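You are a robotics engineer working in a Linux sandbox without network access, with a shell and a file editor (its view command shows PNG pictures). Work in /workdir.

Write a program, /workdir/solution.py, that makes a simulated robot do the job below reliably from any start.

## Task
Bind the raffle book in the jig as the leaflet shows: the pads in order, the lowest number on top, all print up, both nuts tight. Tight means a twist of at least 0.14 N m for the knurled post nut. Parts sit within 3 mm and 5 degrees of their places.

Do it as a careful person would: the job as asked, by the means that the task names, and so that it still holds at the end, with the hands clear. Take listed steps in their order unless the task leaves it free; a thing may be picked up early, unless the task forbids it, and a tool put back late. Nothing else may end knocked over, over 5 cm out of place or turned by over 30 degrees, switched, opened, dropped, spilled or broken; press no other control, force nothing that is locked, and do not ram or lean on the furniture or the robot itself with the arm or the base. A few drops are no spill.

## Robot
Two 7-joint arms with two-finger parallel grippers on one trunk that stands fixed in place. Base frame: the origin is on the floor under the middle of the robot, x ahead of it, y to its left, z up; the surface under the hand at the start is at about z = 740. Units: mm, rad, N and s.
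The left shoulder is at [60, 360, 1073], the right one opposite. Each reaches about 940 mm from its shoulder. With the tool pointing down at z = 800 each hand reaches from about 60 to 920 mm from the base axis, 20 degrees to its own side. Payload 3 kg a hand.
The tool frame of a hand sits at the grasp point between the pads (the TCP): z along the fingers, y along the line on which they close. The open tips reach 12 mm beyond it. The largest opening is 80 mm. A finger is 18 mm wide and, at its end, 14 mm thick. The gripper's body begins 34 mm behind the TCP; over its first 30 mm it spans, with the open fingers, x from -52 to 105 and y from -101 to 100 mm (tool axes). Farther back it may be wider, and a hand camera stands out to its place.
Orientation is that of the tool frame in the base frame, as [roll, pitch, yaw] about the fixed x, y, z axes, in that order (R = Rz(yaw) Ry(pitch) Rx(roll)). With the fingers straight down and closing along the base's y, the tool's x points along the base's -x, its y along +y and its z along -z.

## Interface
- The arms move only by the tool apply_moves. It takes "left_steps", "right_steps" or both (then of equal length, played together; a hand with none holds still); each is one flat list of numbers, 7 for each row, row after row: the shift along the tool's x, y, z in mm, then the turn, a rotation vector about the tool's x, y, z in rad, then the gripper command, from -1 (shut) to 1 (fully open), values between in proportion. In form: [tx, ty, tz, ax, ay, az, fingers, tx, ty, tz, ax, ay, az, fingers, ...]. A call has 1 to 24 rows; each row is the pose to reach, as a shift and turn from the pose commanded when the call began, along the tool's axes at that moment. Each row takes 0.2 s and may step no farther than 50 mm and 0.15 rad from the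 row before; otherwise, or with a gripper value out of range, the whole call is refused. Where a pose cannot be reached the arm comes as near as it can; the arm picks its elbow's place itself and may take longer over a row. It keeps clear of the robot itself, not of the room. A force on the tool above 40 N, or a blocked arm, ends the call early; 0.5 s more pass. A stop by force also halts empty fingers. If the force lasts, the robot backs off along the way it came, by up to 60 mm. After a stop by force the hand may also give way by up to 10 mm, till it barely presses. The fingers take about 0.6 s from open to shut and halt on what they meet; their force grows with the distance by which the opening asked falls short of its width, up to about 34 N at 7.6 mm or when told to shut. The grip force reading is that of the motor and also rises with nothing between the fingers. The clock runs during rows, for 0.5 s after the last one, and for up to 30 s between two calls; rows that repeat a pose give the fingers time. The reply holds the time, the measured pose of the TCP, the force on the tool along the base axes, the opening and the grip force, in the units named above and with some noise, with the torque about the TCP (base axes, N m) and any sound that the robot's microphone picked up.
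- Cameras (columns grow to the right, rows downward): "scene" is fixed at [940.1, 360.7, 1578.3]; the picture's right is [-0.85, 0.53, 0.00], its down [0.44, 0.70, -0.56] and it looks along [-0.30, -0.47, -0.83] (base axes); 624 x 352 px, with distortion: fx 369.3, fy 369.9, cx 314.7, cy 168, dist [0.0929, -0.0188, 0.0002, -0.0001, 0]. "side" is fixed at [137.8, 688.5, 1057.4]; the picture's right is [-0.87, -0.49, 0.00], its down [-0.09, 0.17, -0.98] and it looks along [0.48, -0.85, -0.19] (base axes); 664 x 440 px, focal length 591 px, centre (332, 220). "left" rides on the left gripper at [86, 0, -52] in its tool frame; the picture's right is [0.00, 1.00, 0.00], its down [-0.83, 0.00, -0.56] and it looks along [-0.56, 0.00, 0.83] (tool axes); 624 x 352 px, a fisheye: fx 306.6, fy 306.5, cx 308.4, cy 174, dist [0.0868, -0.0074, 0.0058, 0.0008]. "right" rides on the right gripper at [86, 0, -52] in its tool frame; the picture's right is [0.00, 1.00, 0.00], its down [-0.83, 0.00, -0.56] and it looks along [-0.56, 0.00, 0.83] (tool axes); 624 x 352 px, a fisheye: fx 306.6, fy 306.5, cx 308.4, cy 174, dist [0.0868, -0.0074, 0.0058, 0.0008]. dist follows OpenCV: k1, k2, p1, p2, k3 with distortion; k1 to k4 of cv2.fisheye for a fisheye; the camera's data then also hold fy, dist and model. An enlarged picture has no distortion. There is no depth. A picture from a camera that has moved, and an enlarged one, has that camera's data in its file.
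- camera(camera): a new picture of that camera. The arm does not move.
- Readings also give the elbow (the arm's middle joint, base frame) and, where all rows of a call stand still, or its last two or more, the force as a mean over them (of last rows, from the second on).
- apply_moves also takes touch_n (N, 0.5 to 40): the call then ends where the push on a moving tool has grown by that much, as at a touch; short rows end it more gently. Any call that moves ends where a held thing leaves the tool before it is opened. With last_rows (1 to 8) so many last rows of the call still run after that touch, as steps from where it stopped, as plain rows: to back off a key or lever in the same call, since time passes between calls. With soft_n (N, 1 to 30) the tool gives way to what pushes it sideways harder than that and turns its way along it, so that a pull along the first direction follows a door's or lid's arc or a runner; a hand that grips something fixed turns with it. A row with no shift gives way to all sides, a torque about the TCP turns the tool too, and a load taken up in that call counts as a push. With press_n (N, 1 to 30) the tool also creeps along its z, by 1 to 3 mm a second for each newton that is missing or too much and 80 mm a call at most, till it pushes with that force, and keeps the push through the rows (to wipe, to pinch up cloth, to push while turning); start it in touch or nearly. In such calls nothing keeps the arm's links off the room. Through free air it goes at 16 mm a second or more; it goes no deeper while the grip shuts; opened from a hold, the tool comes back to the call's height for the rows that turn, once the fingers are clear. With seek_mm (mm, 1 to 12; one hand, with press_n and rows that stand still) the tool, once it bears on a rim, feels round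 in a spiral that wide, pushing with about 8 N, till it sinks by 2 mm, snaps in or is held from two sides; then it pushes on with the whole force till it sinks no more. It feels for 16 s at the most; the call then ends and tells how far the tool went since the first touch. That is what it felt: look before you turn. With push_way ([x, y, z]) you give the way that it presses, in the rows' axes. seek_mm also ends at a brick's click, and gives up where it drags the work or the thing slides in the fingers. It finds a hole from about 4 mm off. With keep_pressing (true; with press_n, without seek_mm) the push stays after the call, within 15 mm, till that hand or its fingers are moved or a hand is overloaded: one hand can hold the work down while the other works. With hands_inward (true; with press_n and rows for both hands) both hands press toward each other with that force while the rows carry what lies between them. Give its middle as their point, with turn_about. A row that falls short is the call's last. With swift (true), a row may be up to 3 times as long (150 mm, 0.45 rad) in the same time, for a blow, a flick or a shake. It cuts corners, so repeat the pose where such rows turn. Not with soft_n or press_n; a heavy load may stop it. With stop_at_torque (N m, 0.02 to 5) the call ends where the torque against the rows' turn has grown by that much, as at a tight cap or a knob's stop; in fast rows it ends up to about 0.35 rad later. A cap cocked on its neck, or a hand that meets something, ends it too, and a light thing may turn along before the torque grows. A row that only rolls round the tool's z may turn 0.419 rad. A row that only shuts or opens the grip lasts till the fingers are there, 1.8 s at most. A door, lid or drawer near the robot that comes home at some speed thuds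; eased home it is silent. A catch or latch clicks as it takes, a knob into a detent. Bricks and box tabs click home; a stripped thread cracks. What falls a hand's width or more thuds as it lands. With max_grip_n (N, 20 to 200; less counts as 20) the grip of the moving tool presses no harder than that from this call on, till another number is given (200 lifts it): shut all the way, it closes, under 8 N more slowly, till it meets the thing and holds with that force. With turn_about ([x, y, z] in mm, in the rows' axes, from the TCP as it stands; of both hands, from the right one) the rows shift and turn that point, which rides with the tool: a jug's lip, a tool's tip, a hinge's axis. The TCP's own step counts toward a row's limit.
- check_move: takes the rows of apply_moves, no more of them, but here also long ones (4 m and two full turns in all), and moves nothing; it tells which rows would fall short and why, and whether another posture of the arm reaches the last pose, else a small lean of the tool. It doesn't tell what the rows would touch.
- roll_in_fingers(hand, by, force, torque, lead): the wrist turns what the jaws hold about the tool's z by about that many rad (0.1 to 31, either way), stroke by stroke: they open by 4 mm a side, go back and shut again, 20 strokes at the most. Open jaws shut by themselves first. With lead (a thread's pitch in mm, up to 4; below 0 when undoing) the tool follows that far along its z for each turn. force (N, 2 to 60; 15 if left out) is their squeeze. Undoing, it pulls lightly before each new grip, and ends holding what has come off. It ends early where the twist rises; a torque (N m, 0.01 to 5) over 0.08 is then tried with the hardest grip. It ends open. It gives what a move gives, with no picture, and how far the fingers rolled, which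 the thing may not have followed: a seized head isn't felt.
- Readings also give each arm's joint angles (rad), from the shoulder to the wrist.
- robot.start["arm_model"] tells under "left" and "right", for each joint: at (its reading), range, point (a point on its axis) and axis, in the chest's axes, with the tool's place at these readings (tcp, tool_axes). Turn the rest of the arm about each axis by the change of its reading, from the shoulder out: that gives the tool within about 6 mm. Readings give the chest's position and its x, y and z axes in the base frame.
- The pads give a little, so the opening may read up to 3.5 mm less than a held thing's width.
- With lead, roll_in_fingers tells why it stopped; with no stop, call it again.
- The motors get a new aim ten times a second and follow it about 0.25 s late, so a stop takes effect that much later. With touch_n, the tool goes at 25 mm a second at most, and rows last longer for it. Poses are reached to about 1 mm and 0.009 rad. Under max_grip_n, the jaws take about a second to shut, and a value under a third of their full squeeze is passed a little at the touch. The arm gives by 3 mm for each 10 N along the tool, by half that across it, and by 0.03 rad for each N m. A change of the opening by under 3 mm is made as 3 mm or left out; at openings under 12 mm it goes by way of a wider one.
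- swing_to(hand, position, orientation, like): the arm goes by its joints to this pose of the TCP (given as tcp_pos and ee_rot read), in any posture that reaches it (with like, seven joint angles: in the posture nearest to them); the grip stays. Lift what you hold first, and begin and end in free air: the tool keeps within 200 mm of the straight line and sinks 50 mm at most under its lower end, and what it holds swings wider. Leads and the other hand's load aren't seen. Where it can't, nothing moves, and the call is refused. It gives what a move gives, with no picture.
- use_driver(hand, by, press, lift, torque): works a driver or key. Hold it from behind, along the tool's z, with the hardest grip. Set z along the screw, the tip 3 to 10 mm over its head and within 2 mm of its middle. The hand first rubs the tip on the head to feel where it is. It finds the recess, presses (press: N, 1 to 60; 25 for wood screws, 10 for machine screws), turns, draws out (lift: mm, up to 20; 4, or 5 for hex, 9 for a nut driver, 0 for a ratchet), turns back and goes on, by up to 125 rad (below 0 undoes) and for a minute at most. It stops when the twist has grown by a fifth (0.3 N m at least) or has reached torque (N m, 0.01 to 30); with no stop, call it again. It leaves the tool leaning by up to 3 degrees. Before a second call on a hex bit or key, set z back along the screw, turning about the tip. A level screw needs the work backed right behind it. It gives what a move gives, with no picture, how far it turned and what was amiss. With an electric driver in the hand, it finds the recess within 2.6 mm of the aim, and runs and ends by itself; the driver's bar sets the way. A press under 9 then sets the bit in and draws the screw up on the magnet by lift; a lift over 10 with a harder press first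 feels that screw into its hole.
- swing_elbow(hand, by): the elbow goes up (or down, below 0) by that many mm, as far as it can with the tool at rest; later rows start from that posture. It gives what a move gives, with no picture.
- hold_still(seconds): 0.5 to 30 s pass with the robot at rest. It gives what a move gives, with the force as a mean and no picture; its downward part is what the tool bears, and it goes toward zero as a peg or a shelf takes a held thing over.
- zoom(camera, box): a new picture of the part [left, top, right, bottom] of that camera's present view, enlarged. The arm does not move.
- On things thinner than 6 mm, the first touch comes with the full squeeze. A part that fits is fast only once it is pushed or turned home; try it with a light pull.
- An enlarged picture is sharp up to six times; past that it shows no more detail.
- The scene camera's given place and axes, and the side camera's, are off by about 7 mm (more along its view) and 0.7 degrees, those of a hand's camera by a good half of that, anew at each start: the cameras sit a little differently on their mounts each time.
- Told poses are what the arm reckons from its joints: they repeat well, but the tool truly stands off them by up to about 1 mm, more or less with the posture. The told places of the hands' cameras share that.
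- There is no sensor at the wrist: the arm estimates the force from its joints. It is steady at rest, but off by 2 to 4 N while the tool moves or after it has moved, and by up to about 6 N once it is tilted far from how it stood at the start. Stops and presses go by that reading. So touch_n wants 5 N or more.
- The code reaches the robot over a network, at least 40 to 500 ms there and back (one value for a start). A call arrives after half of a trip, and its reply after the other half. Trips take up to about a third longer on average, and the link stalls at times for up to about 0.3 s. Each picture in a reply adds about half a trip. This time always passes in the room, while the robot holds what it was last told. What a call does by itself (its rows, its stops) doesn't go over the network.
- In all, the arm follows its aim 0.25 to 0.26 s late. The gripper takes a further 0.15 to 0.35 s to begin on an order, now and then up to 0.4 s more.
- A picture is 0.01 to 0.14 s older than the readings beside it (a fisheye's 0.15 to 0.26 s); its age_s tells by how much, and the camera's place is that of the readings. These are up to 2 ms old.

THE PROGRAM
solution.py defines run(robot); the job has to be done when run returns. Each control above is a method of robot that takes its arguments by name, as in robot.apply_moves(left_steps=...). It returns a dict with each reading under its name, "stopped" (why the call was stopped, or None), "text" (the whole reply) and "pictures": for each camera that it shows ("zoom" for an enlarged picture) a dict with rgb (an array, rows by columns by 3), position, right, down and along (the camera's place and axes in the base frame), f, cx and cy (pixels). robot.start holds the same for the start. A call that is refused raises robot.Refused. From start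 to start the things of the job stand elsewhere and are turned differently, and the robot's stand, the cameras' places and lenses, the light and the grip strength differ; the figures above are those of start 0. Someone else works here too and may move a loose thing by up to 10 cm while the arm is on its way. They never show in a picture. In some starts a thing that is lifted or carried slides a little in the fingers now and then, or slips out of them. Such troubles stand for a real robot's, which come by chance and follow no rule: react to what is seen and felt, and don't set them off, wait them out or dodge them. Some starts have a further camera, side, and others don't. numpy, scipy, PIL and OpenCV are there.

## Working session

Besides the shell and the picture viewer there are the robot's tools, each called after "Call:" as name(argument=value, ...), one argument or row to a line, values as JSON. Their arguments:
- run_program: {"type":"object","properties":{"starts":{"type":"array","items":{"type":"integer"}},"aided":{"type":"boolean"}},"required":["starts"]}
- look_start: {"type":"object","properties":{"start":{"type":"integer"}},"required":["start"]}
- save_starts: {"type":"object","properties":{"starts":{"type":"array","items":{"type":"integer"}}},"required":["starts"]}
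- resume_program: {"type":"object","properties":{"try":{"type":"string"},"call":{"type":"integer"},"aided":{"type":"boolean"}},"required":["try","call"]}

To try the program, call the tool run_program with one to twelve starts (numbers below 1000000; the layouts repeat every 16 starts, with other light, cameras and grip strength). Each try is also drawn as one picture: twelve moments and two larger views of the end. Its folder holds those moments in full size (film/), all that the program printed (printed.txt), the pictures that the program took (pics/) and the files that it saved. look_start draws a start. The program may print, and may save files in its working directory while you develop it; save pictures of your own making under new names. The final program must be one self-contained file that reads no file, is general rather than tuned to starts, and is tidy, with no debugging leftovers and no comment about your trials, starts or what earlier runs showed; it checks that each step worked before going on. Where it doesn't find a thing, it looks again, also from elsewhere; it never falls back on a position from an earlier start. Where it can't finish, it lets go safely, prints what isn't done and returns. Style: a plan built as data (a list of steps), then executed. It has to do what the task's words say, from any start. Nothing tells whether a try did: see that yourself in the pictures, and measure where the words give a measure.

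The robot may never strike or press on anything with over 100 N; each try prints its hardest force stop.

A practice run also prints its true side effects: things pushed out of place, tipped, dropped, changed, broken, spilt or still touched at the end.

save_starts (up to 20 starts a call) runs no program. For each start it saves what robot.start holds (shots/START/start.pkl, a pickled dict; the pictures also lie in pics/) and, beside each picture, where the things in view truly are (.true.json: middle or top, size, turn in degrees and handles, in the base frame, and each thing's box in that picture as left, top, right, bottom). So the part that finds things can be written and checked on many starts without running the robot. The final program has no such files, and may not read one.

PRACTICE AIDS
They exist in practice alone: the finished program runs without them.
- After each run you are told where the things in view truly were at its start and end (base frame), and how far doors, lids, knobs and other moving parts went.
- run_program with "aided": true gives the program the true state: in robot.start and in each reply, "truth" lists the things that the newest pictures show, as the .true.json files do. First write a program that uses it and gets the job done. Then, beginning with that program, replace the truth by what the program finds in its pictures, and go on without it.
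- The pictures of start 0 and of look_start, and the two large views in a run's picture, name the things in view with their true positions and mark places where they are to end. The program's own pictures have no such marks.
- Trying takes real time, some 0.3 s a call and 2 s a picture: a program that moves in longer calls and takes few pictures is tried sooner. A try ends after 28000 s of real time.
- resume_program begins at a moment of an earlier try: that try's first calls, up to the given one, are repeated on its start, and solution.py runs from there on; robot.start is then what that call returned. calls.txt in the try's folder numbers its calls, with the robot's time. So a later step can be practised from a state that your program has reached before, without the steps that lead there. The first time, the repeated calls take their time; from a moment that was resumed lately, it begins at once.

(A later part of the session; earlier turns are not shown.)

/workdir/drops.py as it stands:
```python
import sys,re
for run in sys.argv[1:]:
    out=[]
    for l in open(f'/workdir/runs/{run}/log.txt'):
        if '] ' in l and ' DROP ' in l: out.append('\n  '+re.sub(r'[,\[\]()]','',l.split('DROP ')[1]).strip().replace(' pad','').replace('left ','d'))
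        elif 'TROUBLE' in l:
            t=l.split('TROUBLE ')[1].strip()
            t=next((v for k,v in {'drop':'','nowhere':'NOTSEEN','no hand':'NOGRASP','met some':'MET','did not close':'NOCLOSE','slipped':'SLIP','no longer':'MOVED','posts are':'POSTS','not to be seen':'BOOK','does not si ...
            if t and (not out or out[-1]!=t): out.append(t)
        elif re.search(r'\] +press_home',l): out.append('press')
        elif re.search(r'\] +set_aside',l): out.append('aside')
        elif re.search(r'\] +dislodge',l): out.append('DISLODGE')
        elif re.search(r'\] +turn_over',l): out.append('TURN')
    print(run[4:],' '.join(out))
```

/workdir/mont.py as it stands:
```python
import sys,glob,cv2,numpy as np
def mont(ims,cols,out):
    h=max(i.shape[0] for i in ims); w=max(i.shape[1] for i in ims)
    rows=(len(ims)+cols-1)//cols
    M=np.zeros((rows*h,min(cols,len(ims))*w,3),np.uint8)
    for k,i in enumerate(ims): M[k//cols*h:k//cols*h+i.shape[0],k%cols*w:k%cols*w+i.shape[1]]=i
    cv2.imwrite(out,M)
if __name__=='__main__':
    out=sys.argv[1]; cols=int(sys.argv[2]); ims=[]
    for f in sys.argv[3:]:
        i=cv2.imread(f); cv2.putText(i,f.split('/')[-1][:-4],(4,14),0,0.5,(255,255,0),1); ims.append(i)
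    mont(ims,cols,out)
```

```bash
cd /workdir && sed -n 1,340p src/f_work.py
```

```text
# ---------------------------------------------------------------------- plan


@dataclass(frozen=True)
class Step:
    """What to do, by the named method of the Binder; seat is the part's pose in the back board's frame."""
    title: str
    action: str
    thing: Thing = None
    seat: np.ndarray = None


PADS_FROM_BELOW = ("orange", "blue", "green", "pink", "yellow", "white")
THREAD_LENGTH = 4.0


def make_plan():
    plan = [Step("find the jig", "survey"), Step("lay the back board in the jig", "lay_in", BOARD, shift())]
    level = BOARD.size[2]
    for thing in (*map(pad, PADS_FROM_BELOW), COVER, STRIP):
        plan.append(Step(f"thread the {thing.name} on the posts", "thread", thing, shift(0, HOLE_Y - thing.hole_y, level)))
        level += thing.size[2]
    seats = {side: shift(x, HOLE_Y, level) for side, x in zip(("left", "right"), POSTS)}
    for side, seat in seats.items():
        plan += [Step(f"put a nut on the {side} post", "put_on", NUT, raised(seat, THREAD_LENGTH)),
                 Step(f"tighten the {side} nut", "tighten", NUT, seat)]
    plan.append(Step("make sure that the left nut is still tight", "tighten", NUT, seats["left"]))
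    return plan


# ---------------------------------------------------------------------- work

TABLE_GUESS = 740.0
TRIES = 15
HOVER = 50.0
RELAY_COST, CRAMPED = 12.0, 60.0

# Distance, yaw, tilt and sideways tilt of the views of the jig; x, y and yaw of the views of the table.
CALIBRATION_VIEWS = ((380, 0, 0.595, 0), (250, 0, 0, 0), (250, 0, 0.5, 0.45), (250, 0, 0.5, -0.45),
                     (250, -1.5, 0.2, 0), (250, 1.5, 0.7, 0), (250, 3.0, 0.1, 0), (200, 1.6, 0, 0))
OVERVIEWS = ((600, 170, 0.0), (640, 60, 1.2), (460, 330, -0.8), (740, 260, 0.5), (420, 100, 2.0))

# The back board enters with one corner first, which is then drawn against the fences. Each row gives that
# corner's distance from its place along and across the board, its height, and the board's roll and pitch.
BOARD_ENTRY = ((3, 3, 12, 0.165, 0.066), (3, 3, 2.5, 0.165, 0.066), (-1, 3, 2.5, 0.165, 0.066),
               (-1, 3, 2.5, 0.165, 0), (0, -0.7, 2.5, 0.165, 0), (0, -1, 1.5, 0, 0))
MEETING = (520, 0)
TOUCH_LEANS = lattice((0, -0.25, 0.25, -0.5, 0.5), (0, -0.25, 0.25, -0.5, 0.5), (0,))
NUDGES = ((0, 0), (0, 0), (1.2, 0), (-1.2, 0), (0, 1.2), (0, -1.2))

# The jaws meet a nut on eight flats. While it runs free they stay shut on two of these. Once it is seated its
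# corners force them apart, which takes a twist of 7.9 mm times the grip: 0.2 N m or more at the full grip.
FLAT = math.tau / 8
RUN_DOWN, PULL_UP = (7 / 3 * FLAT, 7 / 3 * FLAT, 4 / 3 * FLAT), (FLAT / 6,) * 12
TWITCH, FORCED_APART = 0.2, 0.55
NUT_OPENING, NUT_PRESS, STROKES = 30.0, 1.0, 18


@dataclass
class Load:
    """A part in a hand: the tool's pose in the part's frame, and where the part was taken from."""
    arm: Arm
    thing: Thing
    hold: np.ndarray
    origin: np.ndarray

    @property
    def pose(self):
        return self.arm.pose @ inverse(self.hold)


def pushed_open(widths):
    """Whether the jaws sank onto a pair of flats and were then forced apart; reads no more widths than it must."""
    widest, narrowest = -math.inf, math.inf
    for width in widths:
        if width > narrowest + FORCED_APART:
            return True
        widest = max(widest, width)
        if width < widest - FORCED_APART:
            narrowest = min(narrowest, width)
    return False


class Binder:
    """Carries out the steps, and keeps what is known of the work."""

    def __init__(self, robot, plan):
        self.robot = robot
        self.arms = [Arm(robot, side) for side in ("left", "right")]
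        self.loose = [step.thing for step in plan if step.action in ("lay_in", "thread", "put_on")]
        self.mounted, self.load, self.shunned, self.setbacks, self.pressed = [], None, [], 0, False
        self.ground = Ground()
        self.table, self.jig, self.leaflet = TABLE_GUESS, None, FIELD[-1, 0, 0]
        self.overviews, self.last_seen = [], {}

    # ---- moving about

    @property
    def post_top(self):
        return self.table + JIG_HEIGHT + POST_TOP

    @property
    def clear_height(self):
        return self.post_top + 45

    def park(self, arm):
        home = shift(480, arm.sign * 480, self.table + 280) @ upright(0)
        if length(place(arm.aim) - place(home)) > 20:
            arm.travel(home, self.clear_height)

    def send(self, arm, goal, opening=FULL_OPENING):
        """Move an empty hand to a pose, with the other out of its way."""
        if goal is None:
            raise Trouble(f"the {arm.side} hand cannot get there")
        for other in self.arms:
            if other is not arm:
                self.park(other)
        if length(place(goal) - place(arm.aim)) > 6:
            arm.rise(min(self.clear_height, place(goal)[2]))
        arm.opening = opening
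        arm.travel(goal, self.clear_height)

    def nearest_arm(self, point):
        return min(self.arms, key=lambda arm: length(arm.shoulder - point))

    def relief(self, without=None):
        """The heights round the work; without is a (thing, pose) that is about to be taken."""
        heights = self.table + np.nan_to_num(self.ground.heights, nan=LOW_THINGS)
        if without:
            thing, pose = without
            own = under(pose, thing.size[0] / 2 + 4, thing.size[1] / 2 + 4)
            if thing is NUT:
                own = length(FIELD - place(pose)[:2]) < thing.size[0] / 2 + 4
            heights[own] = np.minimum(heights[own], max(self.table, place(pose)[2] - LOW_THINGS))
        top = place(self.jig)[2]
        heights[under(self.jig, 106, 51)] = top
        heights[under(self.jig, 84, 36) & ~under(self.jig, 44, 36)] = top + FENCE_HEIGHT
        for step in self.mounted:
            size = step.thing.size
            heights[under(self.jig @ step.seat, size[0] / 2 + 1, size[1] / 2 + 1)] = top + step.seat[2, 3] + size[2]
        if self.mounted:
            for x in POSTS:
                heights[under(self.jig @ shift(x, HOLE_Y), 4, 4)] = self.post_top
        return Relief(np.maximum(heights, self.table + LEAFLET_RISE * (FIELD[..., 0] - self.leaflet + 3)))

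    # ---- looking

    @property
    def fresh_yaw(self):
        """Turns the hand anew after each setback, so that it looks from elsewhere."""
        return (0.0, 1.0, -0.8, 1.8)[self.setbacks % 4]

    def look_down(self, arm, spot, distance, radius, yaw=0.0):
        self.send(arm, arm.viewpoint(spot, distance, yaw))
        view = arm.look(spot + np.outer((-radius, 0, radius), arm.pose[:3, 1]))
        self.ground.note(view, self.table, {thing.colour for thing in self.loose if thing is not NUT})
        return view

    def overview(self, arm, x, y, yaw):
        view = self.look_down(arm, np.array([x, arm.sign * y, self.table + 10]), 420, 400, yaw)
        self.overviews.append(view)
        return view

    def calibrate(self, arm, rough):
        """Learn from views of the jig how this hand's camera sits; gives whether the jig is really there."""
        views = []
        for spot in CALIBRATION_VIEWS:
            tool = arm.viewpoint(place(rough), *spot)
            if tool is not None and place(tool)[2] > self.clear_height - 10:
                self.send(arm, tool)
                views.append(arm.look(JIG.corners(rough, 12)))
        if len(views) < 3:
            return False
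        arm.lens.seat = np.eye(4)
        found = fit(JIG.edges, views, rough, WIDE, LEVEL, reseat=True)
        found = fit(JIG.edges, views, found.pose, NARROW, LEVEL, reseat=True)
        arm.jig = found.pose
        return found.share("outline") > 0.4 and found.share("screws") > 0.25

    def find_leaflet(self):
        """Look behind the jig, with the hand turned out of the way, for where the table ends for the work."""
        spot = np.array([self.jig[0, 3] + 100, self.jig[1, 3], self.table + 10])
        for yaw in (1.6, -1.2):
            self.look_down(self.nearest_arm(spot), spot, 420, 400, yaw)
            self.leaflet = self.ground.leaflet_foot(self.jig)
            if self.leaflet < FIELD[-1, 0, 0]:
                return

    def leads(self, thing):
        """Spots where a part may lie: where it was last seen, then what old and new overviews show."""
        if thing.name in self.last_seen:
            yield self.last_seen[thing.name]
        heights = [self.table + thing.size[2] + lift for lift in (0, LOW_THINGS)]
        fresh = ([self.overview(arm, *spot)] for spot in OVERVIEWS for arm in self.arms)
        for views in itertools.chain([self.overviews[-2:]], fresh):
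            found = [item for view in views for item in sightings(view, thing, heights, self.leaflet)]
            tried = []
            for _, rough in sorted(found, key=lambda item: -item[0]):
                if len(tried) < 2 and all(length(place(rough) - spot) > 60 for spot in tried):
                    tried.append(place(rough))
                    yield place(rough)

    def is_sound(self, view, thing, found):
        """Whether a fit shows that part, and neither a picture on the leaflet nor a part that is already bound in."""
        spot = place(found.pose)
        bound = any(step.thing is thing and length(place(self.jig @ step.seat) - spot) < 20 for step in self.mounted)
        facing = unit(place(view.camera) - spot) @ found.pose[:3, 2] > 0.25
        clear = found.weakest > (0.45 if slope(found.pose) < 0.6 else 0.75)
        return clear and facing and not bound and -6 < spot[2] - self.table < 100 and spot[0] < self.leaflet

    def identify(self, view, thing):
        """The best fit of a part to what a view from above shows, or None."""
        heights = [self.table + thing.size[2] + lift for lift in (0, LOW_THINGS, 35, 60, 85)]
        roughs = sightings(view, thing, heights, self.leaflet)[:6]
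        rolls = (0,) if thing is NUT else (0, 0.9, -0.9)
        flips = [shift()] if thing in (NUT, STRIP) else [shift(), FLIP]
        fits = []
        for roll, (_, rough) in itertools.product(rolls, roughs):
            tried = [fit(thing.edges, [view], rough @ turn(x=roll) @ flip, WIDE, thing.freedom) for flip in flips]
            fits += [found for found in tried if self.is_sound(view, thing, found)]
            if any(found.weakest > 0.75 for found in fits):
                break
        return max(fits, key=lambda found: found.merit).pose if fits else None

    def find(self, thing):
        """A part's pose, taking its upper face for its top, and whether that face is the wrong one."""
        for spot in self.leads(thing):
            spot = np.array([*spot[:2], self.table + 15])
            arm = self.nearest_arm(spot)
            if arm.viewpoint(spot, 270, self.fresh_yaw) is None:
                continue
            view = self.look_down(arm, spot, 270, 175, self.fresh_yaw)
            pose = self.identify(view, thing)
            if pose is not None:
                self.last_seen[thing.name] = place(pose)
                return thing.settled(pose), thing.kind in ("pad", "cover") and not shows_print(view, thing, pose)
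        raise Trouble(f"the {thing.name} is nowhere to be seen")

    def view_book(self, arm, tool):
        """Look at the jig from over that pose of the tool; gives the view and the jig's pose in it."""
        self.send(arm, raised(tool, self.post_top + 34 - place(tool)[2]))
        view = arm.look(JIG.corners(arm.jig, 4))
        return view, fit(JIG.edges, [view], arm.jig, NARROW, LEVEL).pose

    def aim_point(self, arm, step, hold, seat):
        """A seat's pose as this hand's camera sees it from the mounting posture."""
        view, jig = self.view_book(arm, self.jig @ seat @ hold)
        if step.thing is BOARD:
            return jig @ seat
        posts, freedom = ([seat[0, 3]], SHIFTING) if step.thing is NUT else (POSTS, SLIDING)
        edges = post_flanks(min(seat[2, 3] + 2, POST_TOP - 11), posts) + post_tips(posts)
        found = fit(edges, [view], jig, NARROW, freedom)
        if found.share("posts") > 0.3 and length(place(found.pose) - place(jig)) < 3:
            return found.pose @ seat
        if step.thing is NUT:
            return jig @ seat
        raise Trouble("the posts are not where they belong")

    def inspect(self, arm, step, tool):
        """Look at a part in the book; gives its pose, and that pose in the frame of its seat."""
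        thing = step.thing
        view, jig = self.view_book(arm, tool)
        guess = raised(jig @ step.seat, THREAD_LENGTH / 2 if step.action == "tighten" else 0)
        found = refit(thing.edges, view, guess, thing.freedom)
        if found.share("outline") < 0.4:
            raise Trouble(f"the {thing.name} is not to be seen in the book")
        return found.pose, inverse(jig @ step.seat) @ found.pose

    def regard_load(self):
        """See how the held part really sits in the fingers."""
        load = self.load
        view = load.arm.look(load.thing.corners(load.pose, 3))
        if load.thing is NUT:
            spin = turn(z=heading(load.hold))
            found = refit(NUT_FACE, view, load.pose @ spin, BETWEEN_JAWS)
            found.pose = found.pose @ inverse(spin)
        else:
            found = refit(load.thing.edges, view, load.pose, load.thing.freedom)
        if found.share("outline") < 0.35:
            raise Trouble(f"the {load.thing.name} does not sit in the fingers as expected")
        load.hold = inverse(found.pose) @ view.tool
        return load.hold

    # ---- taking and setting down

    def mounting_seat(self, arm, step, hold):
        """The part's seat, turned to suit, if this hand can mount it with this hold; else None."""
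        turns = {"nut": np.arange(8) * FLAT, "strip": (0, math.pi)}.get(step.thing.kind, (0,))
        seats = [step.seat @ turn(z=angle) for angle in turns]
        for seat in sorted(seats, key=lambda seat: abs(arm.twist(self.jig @ seat @ hold))):
            tool = self.jig @ seat @ hold
            if arm.reaches(tool) and arm.reaches(raised(tool, 90)) and fit_for_mounting(step.thing, hold, seat):
                return seat
        return None

    def choose_grasp(self, step, pose):
        """The best (arm, grasp) for a part that lies in that pose, or None if all are too cramped."""
        relief = self.relief((step.thing, pose))
        best, lowest = None, CRAMPED
        for grasp in grasps(step.thing):
            if grasp.cost >= lowest:
                break
            tool = pose @ grasp.hold
            for arm in self.arms:
                if not (arm.reaches(tool) and arm.reaches(raised(tool, 100))):
                    continue
                cost = grasp.cost + relief.crowding(tool, grasp.opening) + arm.strain(tool)
                cost += 8 * sum(is_alike(tool, failed) for failed in self.shunned)
                if cost < lowest and self.mounting_seat(arm, step, grasp.hold) is None:
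                    cost += RELAY_COST
                if cost < lowest:
                    best, lowest = (arm, grasp), cost
        return best

    def take(self, arm, thing, pose, grasp):
        """Pick a part up and lift it clear."""
        self.send(arm, raised(pose @ grasp.hold, HOVER), grasp.opening)
        self.shunned.append(pose @ grasp.hold)
        found = refit(thing.edges, arm.look(thing.corners(pose, 12)), pose, thing.freedom)
        if found.weakest < 0.3 or length(thing.corners(found.pose) - thing.corners(pose)).max() > 8:
            raise Trouble(f"the {thing.name} no longer lies where it was seen")
        pose = thing.settled(found.pose)
        tool = pose @ grasp.hold
        arm.go(raised(tool, 24), 20)
        short = arm.feel(raised(tool, -1.5), 3)
        if short > 4:
            raise Trouble(f"the fingers met something beside the {thing.name}")
        arm.go(raised(tool, max(0.0, short - 1.5 + TIP_GAP)))
        arm.grip(0)
        if not arm.holds(grasp.width):
            raise Trouble(f"the fingers did not close on the {thing.name}")
        self.shunned, self.pressed = [], False
        self.load = Load(arm, thing, inverse(found.pose) @ arm.pose, pose)
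        arm.go(raised(arm.aim, 20), 8)

    def carry(self, pose):
        """Bring the held part over a pose."""
        floor = self.post_top + 14 if self.mounted else self.table + 45
        goal = raised(pose, max(0.0, floor - place(pose)[2])) @ self.load.hold
        self.load.arm.travel(goal, place(goal)[2])
```

```bash
cd /workdir && sed -n 340,670p src/f_work.py; cat build.py; cat exp/dev.py; cat exp/nutdrops.py; cat exp/drops.py
```

```text
        self.load.arm.travel(goal, place(goal)[2])

    def release(self):
        load, self.load = self.load, None
        self.last_seen[load.thing.name] = place(load.pose)
        load.arm.grip(30 if load.thing is BOARD else min(load.arm.width + 14, FULL_OPENING))
        load.arm.go(raised(load.arm.aim, 20), 10)

    def free_spot(self, step):
        """A pose on the bare table where the held part can be left to be taken more squarely, or None."""
        arm, thing, hold = self.load.arm, self.load.thing, self.load.hold
        relief, points = self.relief(), hand_points(round(arm.width) + 14)
        taken = (relief.heights > self.table + 1).astype(np.float32)
        middle = place(self.jig)[:2] - (150, 0)
        options = []
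        for yaw in heading(self.jig) + np.array([0, 0.5, -0.5]):
            room = footprint((thing.size[0] + 20, thing.size[1] + (20 if thing is NUT else 50)), yaw, 0)
            free = cv2.filter2D(taken, -1, room, borderType=cv2.BORDER_REPLICATE) < 0.5
            spots = FIELD[::5, ::5][free[::5, ::5]]
            options += [(length(spot - middle) + 60 * abs(yaw - heading(self.jig)), *spot, yaw) for spot in spots]
        plain = [(other, grasp.hold) for grasp in grasps(thing) for other in self.arms
                 if grasp.cost < 4 and grasp.is_square and self.mounting_seat(other, step, grasp.hold) is not None]
        for _, x, y, yaw in sorted(options)[:400]:
            for extra in np.arange(8) * FLAT if thing is NUT else (0, math.pi):
                pose = shift(x, y, self.table) @ turn(z=yaw + extra)
                hand = carried(pose @ hold, points)
                hand[:, 2] += max(0.0, self.table - hand[:, 2].min())
                if arm.reaches(pose @ hold) and relief.clash(hand)[1] < 1 and any(
                        other.reaches(pose @ square) and relief.clash(carried(pose @ square, points))[1] < 1
                        for other, square in plain):
                    return pose
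        return None

    def set_down(self, pose):
        arm, hold = self.load.arm, self.load.hold
        self.carry(pose)
        arm.go(raised(pose, 22) @ hold)
        if not arm.feel(raised(pose, 9) @ hold, 4):
            arm.feel(raised(pose, -1.5) @ hold, 1.5)
        self.release()

    def set_aside(self, step):
        """Leave the held part on a free spot, or else where it came from."""
        spot = self.free_spot(step)
        self.set_down(self.load.origin if spot is None else spot)

    # ---- righting a part that has fallen badly

    def choose_touch(self, spots, move, relief):
        """The best (arm, tool pose) to set the shut fingertips on one of these spots and make a move from there."""
        best, lowest = None, math.inf
        for lean, (rank, spot), yaw in itertools.product(TOUCH_LEANS, enumerate(spots), np.arange(8) * math.pi / 4):
            tool = shift(*spot) @ turn(*lean) @ upright(yaw) @ shift(z=-FINGERTIP)
            ends = tool, shift(*move) @ tool
            cost = 14 * length(lean) + 0.5 * rank + max(relief.crowding(raised(end, 3), 0) for end in ends)
            for arm in self.arms:
                if cost + arm.strain(tool) < lowest and all(arm.reaches(raised(end, 100)) for end in ends):
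                    best, lowest = (arm, tool), cost + arm.strain(tool)
        if lowest > CRAMPED:
            raise Trouble("no hand can get at the part")
        return best

    def dislodge(self, thing, pose):
        """Shift a part that no hand can take: push it over if it stands on edge, else drag it to a roomier spot."""
        relief, (long, wide, thick) = self.relief((thing, pose)), thing.size
        on_edge = abs(pose[2, 1]) > 0.65
        if on_edge:
            move = 60 * unit(pose[:3, 2] * [1, 1, 0])
            crest = lattice(long * np.array([0, -1, 1, -2, 2]) / 6, (math.copysign(wide / 2, pose[2, 1]),), (0,))
            spots = carried(pose, crest) - move / 3 - [0, 0, 6]
        else:
            move = roomier_move(thing, pose, relief, self.table)
            spots = carried(pose, lattice((0, -long / 6, long / 6), (0, -wide / 5, wide / 5), (thick,)))
        arm, tool = self.choose_touch(spots, move, relief)
        self.shunned, self.last_seen[thing.name] = [], place(pose) + move
        self.send(arm, raised(tool, HOVER), 0)
        arm.go(raised(tool, 20), 20)
        if on_edge:
            arm.feel(tool, 3)
            arm.feel(shift(*move) @ arm.aim, 5, 2 * TOUCH)
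        elif arm.feel(raised(tool, -12), 3):
            arm.drag(move)
        arm.rise(self.clear_height, 20)

    def turn_over(self):
        """Pass the held part to the other hand, which takes it from its other face."""
        giver, thing = self.load.arm, self.load.thing
        taker, = (arm for arm in self.arms if arm is not giver)
        meeting = shift(*MEETING, self.table + 240) @ turn(x=-giver.sign * math.pi / 2) @ DOWN
        giver.travel(meeting, place(meeting)[2])
        self.regard_load()
        pose = self.load.pose @ shift(z=thing.size[2]) @ turn(y=math.pi)
        given = inverse(pose) @ giver.pose
        beside = given[0, 3] - math.copysign(40, given[0, 3])
        tool = pose @ shift(beside, 0, FINGERTIP - 3) @ upright(0 if given[0, 0] < 0 else math.pi)
        taker.opening, empty = FULL_OPENING, taker
        try:
            taker.go(tool @ shift(z=-HOVER))
            taker.go(tool, 8)
            taker.grip(0)
            if not taker.holds(thing.size[1]):
                raise Trouble(f"the other hand did not close on the {thing.name}")
            self.load, empty = Load(taker, thing, inverse(pose) @ taker.pose, self.load.origin), giver
        finally:
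            empty.grip(FULL_OPENING)
            empty.go(empty.aim @ shift(z=-2 * HOVER), 15)
            self.park(empty)

    # ---- mounting

    def lower_between_fences(self, step, goal):
        arm = self.load.arm
        corner = np.array([-arm.sign * BOARD.size[0] / 2, -BOARD.size[1] / 2, 0])
        poses = [goal @ shift(arm.sign * along, across, height) @ about(corner, turn(x=roll) @ turn(y=-arm.sign * pitch))
                 for along, across, height, roll, pitch in BOARD_ENTRY]
        for _ in range(3):
            arm.go(raised(poses[0], 4) @ self.load.hold, 15)
            hold = self.regard_load()
            arm.go(poses[0] @ hold)
            if not arm.feel(poses[1] @ hold, 1.5):
                for pose in poses[2:]:
                    arm.drive(arm.path(pose @ hold, 2.0))
                if arm.feel(raised(goal, -1) @ hold, 1.0) < 3:
                    return
            arm.go(raised(arm.aim, 14), 5)
        raise Trouble("the back board does not go in between the fences")

    def slide_down_posts(self, step, goal):
        arm = self.load.arm
        tips = POST_TOP - step.seat[2, 3]
        for nudge in NUDGES:
            hold = self.load.hold
            tool = goal @ shift(*nudge) @ hold
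            arm.go(raised(tool, tips + 4))
            if not arm.feel(raised(tool, tips - 10), 1.5):
                moved = hold @ inverse(self.regard_load())
                if slope(moved) < 0.035 and moved[2, 3] < 2.5:
                    if not arm.feel(raised(tool, 3), 5) and arm.feel(raised(tool, -1), 1.0) < 3:
                        return
            arm.go(raised(tool, tips + 12), 6)
            if not fit_for_mounting(step.thing, self.regard_load(), inverse(self.jig) @ goal):
                break
        raise Trouble(f"the {step.thing.name} does not go down the posts")

    def set_on_post(self, step, goal):
        arm = self.load.arm
        tip = POST_TOP - step.seat[2, 3]
        for _ in range(3):
            tool = goal @ self.load.hold
            arm.go(raised(tool, tip + 4))
            if arm.feel(raised(tool, -1), 1.0) > tip / 2:
                arm.seek(4)
            self.regard_load()
            if place(self.load.pose)[2] - place(goal)[2] < tip / 2:
                return
            arm.go(raised(arm.aim, 8), 4)
            if not fit_for_mounting(NUT, self.regard_load(), step.seat):
                break
        raise Trouble("the nut does not go on its post")

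    def bring(self, step, insert):
        """Fetch a part and put it in its seat by insert; gives whether it is there."""
        thing = step.thing
        pose, print_down = self.find(thing)
        in_book = inverse(self.jig) @ pose
        if is_threaded(thing, in_book, step.seat) and not print_down and not self.pressed:
            return self.press_home(step, in_book)
        choice = self.choose_grasp(step, pose)
        if choice is None or (len(self.shunned) > 1 and thing is not BOARD):
            self.dislodge(thing, pose)
            return False
        arm, grasp = choice
        hides_posts = self.mounted and length(place(in_book)[:2]) < 110 and thing.corners(in_book)[:, 2].max() > 25
        seat = None if hides_posts or print_down else self.mounting_seat(arm, step, grasp.hold)
        goal = None if seat is None else self.aim_point(arm, step, grasp.hold, seat)
        self.take(arm, thing, pose, grasp)
        if print_down:
            self.turn_over()
        elif seat is not None:
            self.carry(goal)
        hold = self.regard_load()
        if seat is None or not fit_for_mounting(thing, hold, seat):
            self.set_aside(step)
            return False
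        insert(step, goal)
        self.release()
        return self.confirm(arm, step, arm.aim)

    def press_home(self, step, in_book):
        """Push down a part that has slipped onto the posts; gives whether it is then in its seat."""
        thing = step.thing
        arm = self.nearest_arm(place(self.jig @ step.seat))
        spot = shift(math.copysign(14, in_book[2, 0] * in_book[0, 0]), HOLE_Y - 9, step.seat[2, 3] + thing.size[2])
        tools = [self.jig @ spot @ upright(yaw) @ shift(z=-FINGERTIP) for yaw in (0, math.pi)]
        tool = min(tools, key=lambda tool: abs(arm.twist(tool)))
        self.pressed = True
        if thing is not NUT and not is_home(thing, inverse(step.seat) @ in_book):
            above = raised(tool, self.post_top + 30 - place(tool)[2])
            self.send(arm, above, 0)
            arm.feel(tool, 3, 2 * TOUCH)
            arm.go(above, 10)
        return self.confirm(arm, step, tool)

    def confirm(self, arm, step, tool):
        """Whether a part is seen in its seat; if so it counts as mounted from now on."""
        if not is_home(step.thing, self.inspect(arm, step, tool)[1]):
            return False
        self.mounted.append(step)
        self.loose.remove(step.thing)
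        self.last_seen.pop(step.thing.name)
        return True

    def stroke(self, arm, force, angles):
        """Turn the open hand back, grip the nut and turn it on; yields the jaws' width as it goes."""
        back = sum(RUN_DOWN) / 2 - arm.twist(arm.aim)
        if back > 0.05:
            arm.grip(NUT_OPENING, force)
            arm.roll(-back / 2, -NUT_PRESS)
            arm.roll(-back / 2)
        arm.grip(0, force)
        yield arm.width
        for number, angle in enumerate(angles):
            arm.roll(angle, 0.0 if number else NUT_PRESS)
            yield arm.width

    # ---- the plan's actions; each gives whether its step is done

    def survey(self, step):
        """Look over the table, find the jig, and learn by it how each hand's camera sits."""
        for spot in OVERVIEWS:
            views = [self.overview(arm, *spot) for arm in self.arms]
            found = [item for view in views for item in sightings(view, JIG, [self.table + JIG_HEIGHT], self.leaflet)]
            for _, rough in sorted(found, key=lambda item: -item[0])[:2]:
                rough = rough if rough[0, 1] > 0 else rough @ FLIP
                if all(self.calibrate(arm, rough) for arm in reversed(self.arms)):
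                    self.jig = self.arms[1].jig
                    self.table = np.mean([place(arm.jig)[2] for arm in self.arms]) - JIG_HEIGHT
                    self.find_leaflet()
                    return True
        raise Trouble("the jig is nowhere to be seen")

    def lay_in(self, step):
        return self.bring(step, self.lower_between_fences)

    def thread(self, step):
        return self.bring(step, self.slide_down_posts)

    def put_on(self, step):
        return self.bring(step, self.set_on_post)

    def tighten(self, step):
        """Run a nut down with a light grip, then pull it up with the full grip."""
        spot = place(self.jig @ step.seat)
        arm = self.nearest_arm(spot)
        nut, _ = self.inspect(arm, step, shift(*spot) @ upright(arm.middle_yaw(spot) + self.fresh_yaw))
        height = place(arm.jig @ step.seat)[2] + FINGERTIP + NUT_PRESS + 1.5
        tool = shift(*place(nut)[:2], height) @ upright(arm.middle_yaw(spot) + sum(RUN_DOWN) / 2)
        arm.opening = NUT_OPENING
        arm.go(raised(tool, 24))
        if arm.feel(tool, 3) > 2:
            raise Trouble("the fingers met something beside the nut")
        for _ in range(STROKES):
            widths = list(self.stroke(arm, LIGHT_GRIP, RUN_DOWN))
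            if min(widths) < NUT.size[0] - 4:
                raise Trouble("the fingers did not close on the nut")
            if np.diff(widths).max() > TWITCH and pushed_open(self.stroke(arm, FULL_GRIP, PULL_UP)):
                arm.grip(NUT_OPENING)
                arm.go(raised(arm.aim, 20), 10)
                return is_home(NUT, self.inspect(arm, step, arm.aim)[1])
        raise Trouble("the nut does not come tight")

    # ---- carrying out a step

    def let_go(self, step):
        """Put down whatever is still held, and draw the hands up."""
        if self.load:
            self.last_seen[self.load.thing.name] = place(self.load.pose)
            self.load.arm.grip(0)
            if self.load.arm.width > 3:
                self.set_aside(step)
            self.load = None
        for arm in self.arms:
            if not arm.opening:
                arm.grip(min(arm.width + 12, FULL_OPENING))
            arm.rise(self.clear_height, 20)

    def carry_out(self, step):
        """Try a step till it is done; gives whether it is."""
        self.shunned, self.setbacks, self.pressed, troubled = [], 0, False, False
        for _ in range(TRIES):
            try:
                if troubled:
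                    self.let_go(step)
                troubled = False
                if getattr(self, step.action)(step):
                    return True
            except (Trouble, self.robot.Refused) as trouble:
                print(f"{step.title}: {trouble}")
                self.setbacks, troubled = self.setbacks + 1, True
        return False

    def withdraw(self, step):
        """Let go of everything and take both hands clear of the work."""
        for _ in range(3):
            try:
                self.let_go(step)
                for arm in self.arms:
                    self.park(arm)
                return
            except (Trouble, self.robot.Refused) as trouble:
                print(f"take the hands clear: {trouble}")
        print("not done: take the hands clear")


def run(robot):
    steps = make_plan()
    binder = Binder(robot, steps)
    while steps and binder.carry_out(steps[0]):
        steps.pop(0)
    binder.withdraw(steps[0] if steps else None)
    for step in steps:
        print(f"not done: {step.title}")
import glob,sys
parts=sorted(glob.glob('/workdir/src/[a-y]_*.py'))+[a for a in sys.argv[1:] if '=' not in a]
text='\n'.join(open(f).read().rstrip('\n')+'\n' for f in parts)
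text+=''.join(a+'\n' for a in sys.argv[1:] if '=' in a)
open('/workdir/solution.py','w').write(text); compile(text,'solution.py','exec')
# ---- dev hooks
import os,pickle,time,traceback,json
np.set_printoptions(precision=2,suppress=True,linewidth=220)
RESUME=None
STOP_AFTER=None
MORE=0
_LOG=open('log.txt','w',buffering=1); _S=dict(t=0,n=0,calls=0,truth={},view=0,depth=0,step=0)
def log(*a): print(f"[{_S['calls']:3d} t{_S['t']:6.1f}]"+'  '*_S['depth'],*a,file=_LOG)
def ps(T): return f"{place(T)} yaw {math.degrees(heading(T)):.2f} n {T[:2,2]*57.3}"
class Spy:
    def __init__(s,r): s.r=r; s.start=r.start; s.Refused=r.Refused
    def __getattr__(s,name):
        f=getattr(s.r,name)
        def g(**k):
            rep=f(**k); _S['calls']+=1; _S['t']=rep.get('t',_S['t'])
            if rep.get('truth'): _S['truth']=rep['truth']
            if name not in('zoom','camera'):
                side=k.get('hand') or ('left' if 'left_steps' in k else 'right')
                opt={a:b for a,b in k.items() if not a.endswith('_steps')}
                ex=' | '.join(l for l in rep['text'].split('\n') if not l.startswith(('t:','left_','right_','chest','right joints','left joints')))
                log(' .',name[:4],side[0],len(k.get(side+'_steps',[]))//7,opt or '',rep[side+'_tcp_pos'],'F',rep[side+'_contact_force'],'w',rep[side+'_width'],*(['g',rep[side+'_grasp_force']] if 'max_grip_n' in k else []),ex[:400], *(['T',rep[side+'_ft_torque']] if 'touch_n' in opt else []))
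            return rep
        return g
def _wrap(cls,name,show=lambda a,r:''):
    f=getattr(cls,name)
    def g(self,*a,**k):
        log(name,*[x.name if isinstance(x,Thing) else x.side if isinstance(x,Arm) else x.title if isinstance(x,Step) else '' for x in a]); _S['depth']+=1; t=time.process_time()
        try: r=f(self,*a,**k)
        except Trouble as e: log('TROUBLE',e); raise
        finally: _S['depth']-=1
        s=show(a,r)
        if s: log('=>',name,s,f'cpu {time.process_time()-t:.1f}')
        return r
    setattr(cls,name,g)
def _pose(a,r): return 'None' if r is None else ps(r)
_wrap(Binder,'calibrate',lambda a,r:f"{r} {ps(a[0].jig)} seat {place(a[0].lens.seat)} {rotvec(a[0].lens.seat)*1000}")
for _n in ('aim_point','free_spot'): _wrap(Binder,_n,_pose)
_wrap(Binder,'find',lambda a,r:ps(r[0])+(' PRINTDOWN' if r[1] else ''))
_wrap(Binder,'choose_touch',lambda a,r:f"{r[0].side} {place(r[1])} lean {np.degrees(lean_of(r[1]))} move {a[1]}")
_wrap(Binder,'regard_load',lambda a,r:f"{place(r)} lean {np.degrees(lean_of(r))} yaw {math.degrees(heading(r@DOWN)):.2f}")
_wrap(Binder,'choose_grasp',lambda a,r:'None' if r is None else f"{r[0].side} {place(r[1].hold)} lean {np.degrees(lean_of(r[1].hold))} yaw {math.degrees(heading(r[1].hold@DOWN)):.0f} cost {r[1].cost:.1f} open {r[1].opening}")
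_wrap(Binder,'inspect',lambda a,r:ps(r[1]))
_wrap(Binder,'confirm',lambda a,r:str(r))
for _n in ('take','set_aside','lower_between_fences','slide_down_posts','set_on_post','press_home','tighten','let_go','bring','dislodge','turn_over'): _wrap(Binder,_n)
_look=Arm.look
def look(self,points):
    v=_look(self,points); _S['view']+=1; v.number=_S['view']
    with open('views.pkl','ab') as f: pickle.dump(dict(number=v.number,call=_S['calls'],side=self.side,told=v.told,tool=v.tool,opening=v.opening,focal=v.focal,centre=v.centre,seat=self.lens.seat,table=self.lens.table,truth=_S['truth'],
        jpg=cv2.imencode('.jpg',v.rgb.round().astype(np.uint8)[:,:,::-1],[cv2.IMWRITE_JPEG_QUALITY,97,cv2.IMWRITE_JPEG_SAMPLING_FACTOR,cv2.IMWRITE_JPEG_SAMPLING_FACTOR_444])[1]),f)
    return v
Arm.look=look
_fit=fit; _refit=refit
def refit(edges,view,guess,freedom):
    _S['quiet']=1; r=_refit(edges,view,guess,freedom); _S['quiet']=0
    return _note(r,edges,[view],guess,(None,freedom),{})
def fit(edges,views,guess,*a,**k):
    r=_fit(edges,views,guess,*a,**k)
    return r if _S.get('quiet') or (r.weakest<0.3 and a[0]==WIDE and len(views)==1) else _note(r,edges,views,guess,a,k)
def _note(r,edges,views,guess,a,k):
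    _S['n']+=1
    log(f"fit#{_S['n']} v{views[-1].number} {edges[0].colour}",ps(r.pose),{n:round(s,2) for n,s in r.support.items()})
    with open('fits.pkl','ab') as f: pickle.dump(dict(n=_S['n'],views=[v.number for v in views],edges=[(type(e).__name__,e.__dict__) for e in edges],guess=guess,pose=r.pose,args=a,kw=k,support=r.support),f)
    return r
_carry_out=Binder.carry_out
def carry_out(self,step):
    i=_S['step']; _S['step']+=1
    if RESUME and i<RESUME[1]:
        if i==0: self.survey(step)
        elif step.action!='tighten': self.mounted.append(step); self.loose.remove(step.thing)
        return True
    if STOP_AFTER is not None and i>STOP_AFTER: return False
    st=dict(table=self.table,jig=self.jig,leaflet=self.leaflet,last_seen=self.last_seen,ground=self.ground.heights.astype(np.float16),calls=_S['calls'],
            arms=[dict(seat=a.lens.seat,table=a.lens.table,jig=a.jig,opening=a.opening) for a in self.arms])
    pickle.dump(st,open(f'state{i}.pkl','wb')); log('==== STEP',i,step.title,'leaflet',self.leaflet,'table',self.table)
    r=_carry_out(self,step)
    for t in _S['truth'] or []:
        if step.thing and step.thing.name.split()[0] in t['name']: log('truth',t)
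    return r
Binder.carry_out=carry_out
_run=run
def run(robot):
    global RESUME,STOP_AFTER
    spy=Spy(robot)
    if RESUME=='auto':
        import glob,re
        t=robot.start.get('t') or robot.hold_still(seconds=0.5)['t']; best=[]
        for f in glob.glob('/workdir/runs/0[2-9]*/log.txt'):
            step=None
            if os.path.samefile(f,'log.txt'): continue
            for l in open(f):
                m=re.search(r'==== STEP (\d+)',l)
                if m: step=int(m[1])
                if (m or ' DROP ' in l) and step and os.path.exists(f.replace('log.txt',f'state{step}.pkl')): best.append((round(abs(float(re.search(r't *([\d.]+)\]',l)[1])-t),1),f.split('/')[-2],step))
        _,name,step=min(best); RESUME=(name,step); STOP_AFTER=step+MORE; log('resuming',min(best))
    if RESUME:
        st=pickle.load(open(f'/workdir/runs/{RESUME[0]}/state{RESUME[1]}.pkl','rb'))
        spy.start={**pickle.load(open('/workdir/shots/0/start.pkl','rb')),**{k:v for k,v in robot.start.items() if k!='pictures'}}
        if 'left_tcp_pos' not in robot.start: spy.start.update({k:v for k,v in robot.hold_still(seconds=0.5).items() if k!='pictures'})
        def survey(self,step):
            self.table,self.jig,self.leaflet,self.last_seen=st['table'],st['jig'],st['leaflet'],st['last_seen']; self.ground.heights=st['ground'].astype(float)
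            for a,s in zip(self.arms,st['arms']): a.lens.seat,a.lens.table,a.jig,a.opening=s['seat'],s['table'],s['jig'],s['opening']
        Binder.survey=survey
    try: _run(spy)
    except BaseException: log(traceback.format_exc()); print(traceback.format_exc()[-600:])
_print0=print
def print(*a,**k):
    if 'file' in k or not RESUME or not str(a[0]).startswith('not done'): _print0(*a,**k)
import random
_bring=Binder.bring
def bring(self,step,insert):
    if step.thing is not NUT: return _bring(self,step,insert)
    rnd=random.Random(3); out=[]
    for k in range(22):
        try:
            pose,_=self.find(NUT); arm,grasp=self.choose_grasp(step,pose); self.take(arm,NUT,pose,grasp)
            goal=shift(rnd.uniform(440,500),self.jig[1,3]+rnd.uniform(-60,60),self.post_top+14)@self.load.hold
            arm.rise(place(goal)[2]); poses=arm.path(goal,ROW_SHIFT)[-18:]+[goal]*3; cut=rnd.randrange(max(0,len(poses)-6),len(poses)-2)
            rows=[float(v) for i,p in enumerate(poses) for s in [inverse(arm.aim)@p] for v in (*place(s),*rotvec(s),-0.3 if i>=cut else -1)]
            arm.rest(self.robot.apply_moves(**{arm.side+'_steps':rows})); arm.opening=40
            self.robot.hold_still(seconds=1.5); self.last_seen['nut']=place(goal); self.load=None; arm.rise(self.clear_height+60)
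            T=(self.robot.camera(camera='scene').get('truth') or [])+(self.robot.camera(camera=arm.side).get('truth') or [])
            seen={str(t['centre']):t for t in T if 'nut' in t['name']}
            log('DROP nut',place(goal)[:2].round(),[(t['centre'],t['tilt']) for t in seen.values()])
        except Trouble as e:
            log('failed',e); self.setbacks+=1; self.let_go(step)
            if 'nowhere' in str(e): break
    raise SystemExit
Binder.bring=bring
import random
DROP_P=0.8
_carry=Binder.carry; _dropped=set()
def carry(self,pose):
    key=len(self.mounted); load=self.load; arm=load.arm
    rnd=random.Random(int(abs(self.robot.start['left_tcp_pos'][0])*1000)+key*7+DROP_SEED)
    if key in _dropped or place(pose)[2]<self.table+8 or rnd.random()>DROP_P: return _carry(self,pose)
    _dropped.add(key)
    floor=self.post_top+14 if self.mounted else self.table+45
    goal=raised(pose,max(0.0,floor-place(pose)[2]))@load.hold
    arm.rise(place(goal)[2]); poses=arm.path(goal,ROW_SHIFT)+[goal]*2
    if len(poses)>22: arm.drive(poses[:-22]); poses=poses[-22:]
    cut=rnd.randrange(max(0,len(poses)-6),len(poses)-1) if rnd.random()<0.5 else rnd.randrange(0,len(poses)-1)
    wide=2*min(arm.width+16,80)/80-1
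    rows=[float(v) for i,p in enumerate(poses) for s in [inverse(arm.aim)@p] for v in (*place(s),*rotvec(s),wide if i>=cut else -1)]
    arm.rest(self.robot.apply_moves(**{arm.side+'_steps':rows})); arm.opening=arm.width+5
    self.robot.hold_still(seconds=1.5); self.last_seen[load.thing.name]=place(poses[min(cut+1,len(poses)-1)]); self.load=None
    arm.rise(self.clear_height+60); T=[]
    for cam in ('scene',arm.side): T+=self.robot.camera(camera=cam).get('truth') or []
    word=load.thing.name.split()[0]; seen={str(t['centre']):t for t in T if word in t['name'] and 'rest' not in t['name']}
    log('DROP',load.thing.name,'left',round(float(length(place(poses[cut])-place(goal)))),[(carried(inverse(self.jig),t['centre']).round().astype(int).tolist(),t['tilt']) for t in seen.values()])
    raise Trouble('drop')
Binder.carry=carry
def tighten(self,step): return True
Binder.tighten=tighten
_print=print
def print(*a,**k):
    if 'file' in k: return _print(*a,**k)
    if str(a[0]).startswith('not done') and not _S.get('said'): _S['said']=1; _print(*a)
    elif not str(a[0]).startswith('not done') and 'Error' in str(a[0]): _print(*a)
```

```bash
cd /workdir && cat devlib.py && cat t6.py && ls runs | tail -30 && tail -n 60 runs/029_start109/log.txt | cut -c1-200
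```

```text
import glob,pickle,time
exec(''.join(open(f).read() for f in sorted(glob.glob('/workdir/src/[a-y]_*.py'))))
np.set_printoptions(precision=2,suppress=True,linewidth=220)
from mont import mont
def draw(view,items,k=1):
    im=cv2.resize(np.clip(view.rgb,0,255).astype(np.uint8)[:,:,::-1],None,fx=k,fy=k,interpolation=cv2.INTER_CUBIC).copy()
    for edges,pose,col in items:
        eye=carried(inverse(pose),place(view.camera))
        for e in edges:
            t=e.trace(eye)
            for u in view.pixels(carried(pose,t[:,0])):
                if abs(u).max()<5000: cv2.circle(im,tuple(((u+.5)*k*16-8).round().astype(int).tolist()),14,col,-1,cv2.LINE_AA,4)
    return im
def ps(T): return f"{place(T)} yaw {math.degrees(heading(T)):.2f} n {T[:2,2]*57.3}"
def views_of(path,side,lens=None):
    lens=lens or Lens(); out={}
    for l in pickle.load(open(path,'rb')):
        if l['side']!=side: continue
        v=View.__new__(View); v.__dict__.update(l); v.rgb=v.rgb.astype(np.float32); v.lens=lens
        if lens.table is None: lens.table=table_tone(v.rgb)
        out[l['tag']]=v
    return out
def stream(path):
    with open(path,'rb') as f:
        while True:
            try: yield pickle.load(f)
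            except EOFError: return
class Run:
    def __init__(s,name):
        s.raw={d['number']:d for d in stream(f'/workdir/runs/{name}/views.pkl')}; s.fits={d['n']:d for d in stream(f'/workdir/runs/{name}/fits.pkl')}
    def view(s,n):
        d=s.raw[n]; v=View.__new__(View); v.__dict__.update({k:d[k] for k in ('told','tool','opening','focal','centre','number','side','truth')})
        v.rgb=cv2.imdecode(d['jpg'],1)[:,:,::-1].astype(np.float32); v.lens=Lens(); v.lens.seat=d['seat'].copy(); v.lens.table=d['table']; return v
    def edges(s,n): return [globals()[t](**k) for t,k in s.fits[n]['edges']]
    def show(s,n,k=1):
        f=s.fits[n]; im=draw(s.view(f['views'][-1]),[(s.edges(n),f['pose'],(255,255,0))],k); cv2.putText(im,f"#{n} v{f['views'][-1]}",(5,20),0,.6,(0,255,255),2); return im
def crop(v,p,mm,size=400,items=()):
    c=v.pixels(np.array([p]))[0]; r=mm*v.focal/carried(inverse(v.camera),p)[2]; k=size/2/r
    w=View.__new__(View); w.__dict__.update(v.__dict__); w.focal=v.focal*k; w.centre=(v.centre-c)*k+size/2
    w.rgb=cv2.warpAffine(v.rgb,np.array([[k,0,size/2-k*c[0]],[0,k,size/2-k*c[1]]]),(size,size),flags=cv2.INTER_CUBIC)
    return draw(w,items)
class Fake:
    start=pickle.load(open('/workdir/shots/0/start.pkl','rb')); Refused=KeyError
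def binder_at(run,i):
    st=pickle.load(open(f'/workdir/runs/{run}/state{i}.pkl','rb')); plan=make_plan(); b=Binder(Fake,plan)
    b.table,b.jig,b.leaflet,b.last_seen=st['table'],st['jig'],st['leaflet'],st['last_seen']; b.ground.heights=st['ground'].astype(float)
    for a,s in zip(b.arms,st['arms']): a.lens.seat,a.lens.table,a.jig,a.opening=s['seat'],s['table'],s['jig'],s['opening']
    for s in plan[1:i]:
        if s.action!='tighten': b.mounted.append(s); b.loose.remove(s.thing)
    return b,plan[i]
from devlib import *
import sys
R=Run(sys.argv[1]); mm=float(sys.argv[2]); ims=[]
for a in sys.argv[3:]:
    n=int(a); f=R.fits[n]; v=R.view(f['views'][-1]); E=R.edges(n)
    e=E[0]; p=carried(f['pose'],np.array(getattr(e,'foot',None) or e.middle)+[0,0,getattr(e,'height',0)/2])
    im=crop(v,p,mm,300,[(E,f['pose'],(255,255,0))]); cv2.putText(im,f"#{n} v{v.number}",(5,20),0,.6,(0,255,255),2); ims.append(im)
mont(ims,6,'v/a.png')
020_start12
020_start14
020_start15
020_start16
020_start21
020_start22
020_start26
020_start27
020_start7
020_start9
021_start100
021_start101
021_start102
021_start103
021_start104
021_start105
021_start106
021_start107
021_start108
021_start109
021_start110
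021_start111
022_start9
023_start27
024_start7
025_start12
026_start15
027_start16
028_start7
029_start109
[327 t 905.4]    . appl r 11  [526.5, -37.3, 933.5] F [-1.3, -0.3, -1.9] w 79.9 
[328 t 905.4]   fit#65 v43 brass [440.48 -33.76 738.61] yaw 0.00 n [ 0. -0.] {'outline': 1.0, 'holes': 1.0, 'flanks': 1.0}
[328 t 905.4] => find [440.48 -33.76 738.61] yaw 0.00 n [0. 0.] cpu 0.2
[328 t 905.4] choose_grasp put a nut on the left post 
[328 t 905.4] => choose_grasp right [-0.  -0.  13.5] lean [ 0. -0.  0.] yaw 90 cost 0.0 open 34.6 cpu 0.1
[328 t 905.4] take right nut  
[329 t 909.4]    . appl r 15  [441.1, -33.9, 871.3] F [0.8, 1.1, -1.4] w 34.6 
[330 t 910.6]    . appl r 3  [439.8, -33.5, 801.7] F [-0.7, 0.2, -1.1] w 34.6 
[331 t 910.6]   fit#66 v44 brass [440.25 -34.38 740.19] yaw 0.00 n [-0.  0.] {'outline': 1.0, 'holes': 1.0, 'flanks': 1.0}
[332 t 911.9]    . appl r 3  [440.2, -34.3, 777.5] F [-0.1, 0.0, 0.9] w 34.6 
[333 t 914.2]    . appl r 9 {'touch_n': 6.0} [440.9, -33.9, 752.6] F [-0.4, -0.4, -1.2] w 34.6  T [-0.01, -0.01, 0.21]
[334 t 915.2]    . appl r 2  [440.7, -33.8, 753.6] F [-0.3, -0.4, -2.2] w 34.6 
[335 t 916.8]    . appl r 2 {'max_grip_n': 200.0} [440.8, -33.8, 753.5] F [-0.3, -0.5, -2.1] w 20.1 g 30.7 
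[336 t 918.1]    . appl r 4  [439.9, -34.3, 773.6] F [-0.6, -0.1, -2.3] w 20.1 
[337 t 919.3]  . appl r 3  [439.9, -34.4, 853.1] F [0.8, -0.1, -1.9] w 20.1 
[338 t 921.0]  . appl r 6  [482.4, -140.4, 852.7] F [0.2, -0.1, -1.6] w 28.1 heard: thud
[339 t 923.1]  . hold r 0 {'seconds': 1.5} [482.4, -140.3, 852.7] F [0.2, -0.1, -1.6] w 28.1 
[340 t 924.2]  . appl r 3  [482.2, -140.3, 931.0] F [0.0, -0.1, -0.6] w 40.3 
[342 t 924.2] DROP nut [ 482. -140.] [([455.0, -71.0, 746.0], 0), ([535.0, -60.0, 750.0], 90)]
[342 t 924.2] find nut
[343 t 928.2]    . appl r 16  [519.2, -120.9, 933.5] F [-0.8, 0.7, -3.3] w 79.9 
[344 t 928.2]   fit#67 v45 brass [533.85 -63.53 751.88] yaw -0.00 n [-0.  0.] {'outline': 0.4, 'holes': 0.5, 'flanks': 0.64}
[344 t 928.2]   fit#68 v45 brass [533.94 -63.45 751.61] yaw 0.00 n [-0.  0.] {'outline': 0.4, 'holes': 0.5, 'flanks': 0.64}
[344 t 928.2]   fit#69 v45 brass [455.32 -70.77 739.14] yaw 0.00 n [ 0. -0.] {'outline': 1.0, 'holes': 1.0, 'flanks': 1.0}
[344 t 928.2] => find [455.32 -70.77 739.14] yaw 0.00 n [0. 0.] cpu 0.3
[344 t 928.2] choose_grasp put a nut on the left post 
[344 t 928.2] => choose_grasp right [-0.  -0.  13.5] lean [ 0. -0.  0.] yaw 75 cost 0.0 open 34.6 cpu 0.1
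[344 t 928.2] take right nut  
[345 t 932.1]    . appl r 14  [455.7, -71.1, 871.3] F [0.3, -0.6, -0.8] w 34.6 
[346 t 933.2]    . appl r 3  [454.8, -71.7, 802.3] F [-0.1, 0.0, -1.2] w 34.6 
[347 t 933.2]   fit#70 v46 brass [454.66 -71.07 740.18] yaw 0.00 n [0. 0.] {'outline': 1.0, 'holes': 1.0, 'flanks': 1.0}
[348 t 934.5]    . appl r 3  [454.7, -70.8, 778.0] F [0.0, 0.5, -0.4] w 34.6 
[349 t 936.9]    . appl r 9 {'touch_n': 6.0} [454.7, -71.0, 752.7] F [-0.7, 0.0, -0.1] w 34.6  T [0.0, -0.05, 0.14]
[350 t 937.9]    . appl r 2  [454.8, -71.4, 753.8] F [-0.9, -0.1, -0.5] w 34.6 
[351 t 939.2]    . appl r 2 {'max_grip_n': 200.0} [454.8, -71.4, 753.8] F [-0.7, -0.2, -0.6] w 18.8 g 31.1 
[352 t 940.6]    . appl r 4  [454.6, -71.5, 774.0] F [0.1, -0.2, -2.6] w 18.8 
[353 t 941.7]  . appl r 3  [454.3, -70.9, 853.2] F [0.5, 1.0, -2.7] w 18.8 
[354 t 943.5]  . appl r 6  [482.9, -155.4, 853.2] F [-1.1, 0.4, -1.6] w 28.1 heard: thud
[355 t 945.5]  . hold r 0 {'seconds': 1.5} [482.9, -155.3, 853.2] F [-1.0, 0.4, -1.6] w 28.1 
[356 t 946.7]  . appl r 3  [483.3, -155.1, 930.8] F [0.0, -0.1, -1.7] w 39.9 
[358 t 946.7] DROP nut [ 483. -155.] [([487.0, -164.0, 746.0], 0), ([535.0, -60.0, 750.0], 90)]
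[358 t 946.7] Traceback (most recent call last):
  File "solution.py", line 1655, in run
    try: _run(spy)
         ~~~~^^^^^
  File "solution.py", line 1547, in run
    while steps and binder.carry_out(steps[0]):
                    ~~~~~~~~~~~~~~~~^^^^^^^^^^
  File "solution.py", line 1627, in carry_out
    r=_carry_out(self,step)
  File "solution.py", line 1524, in carry_out
    if getattr(self, step.action)(step):
       ~~~~~~~~~~~~~~~~~~~~~~~~~~^^^^^^
  File "solution.py", line 1478, in put_on
    return self.bring(step, self.set_on_post)
           ~~~~~~~~~~^^^^^^^^^^^^^^^^^^^^^^^^
  File "solution.py", line 1680, in bring
    raise SystemExit
SystemExit
```

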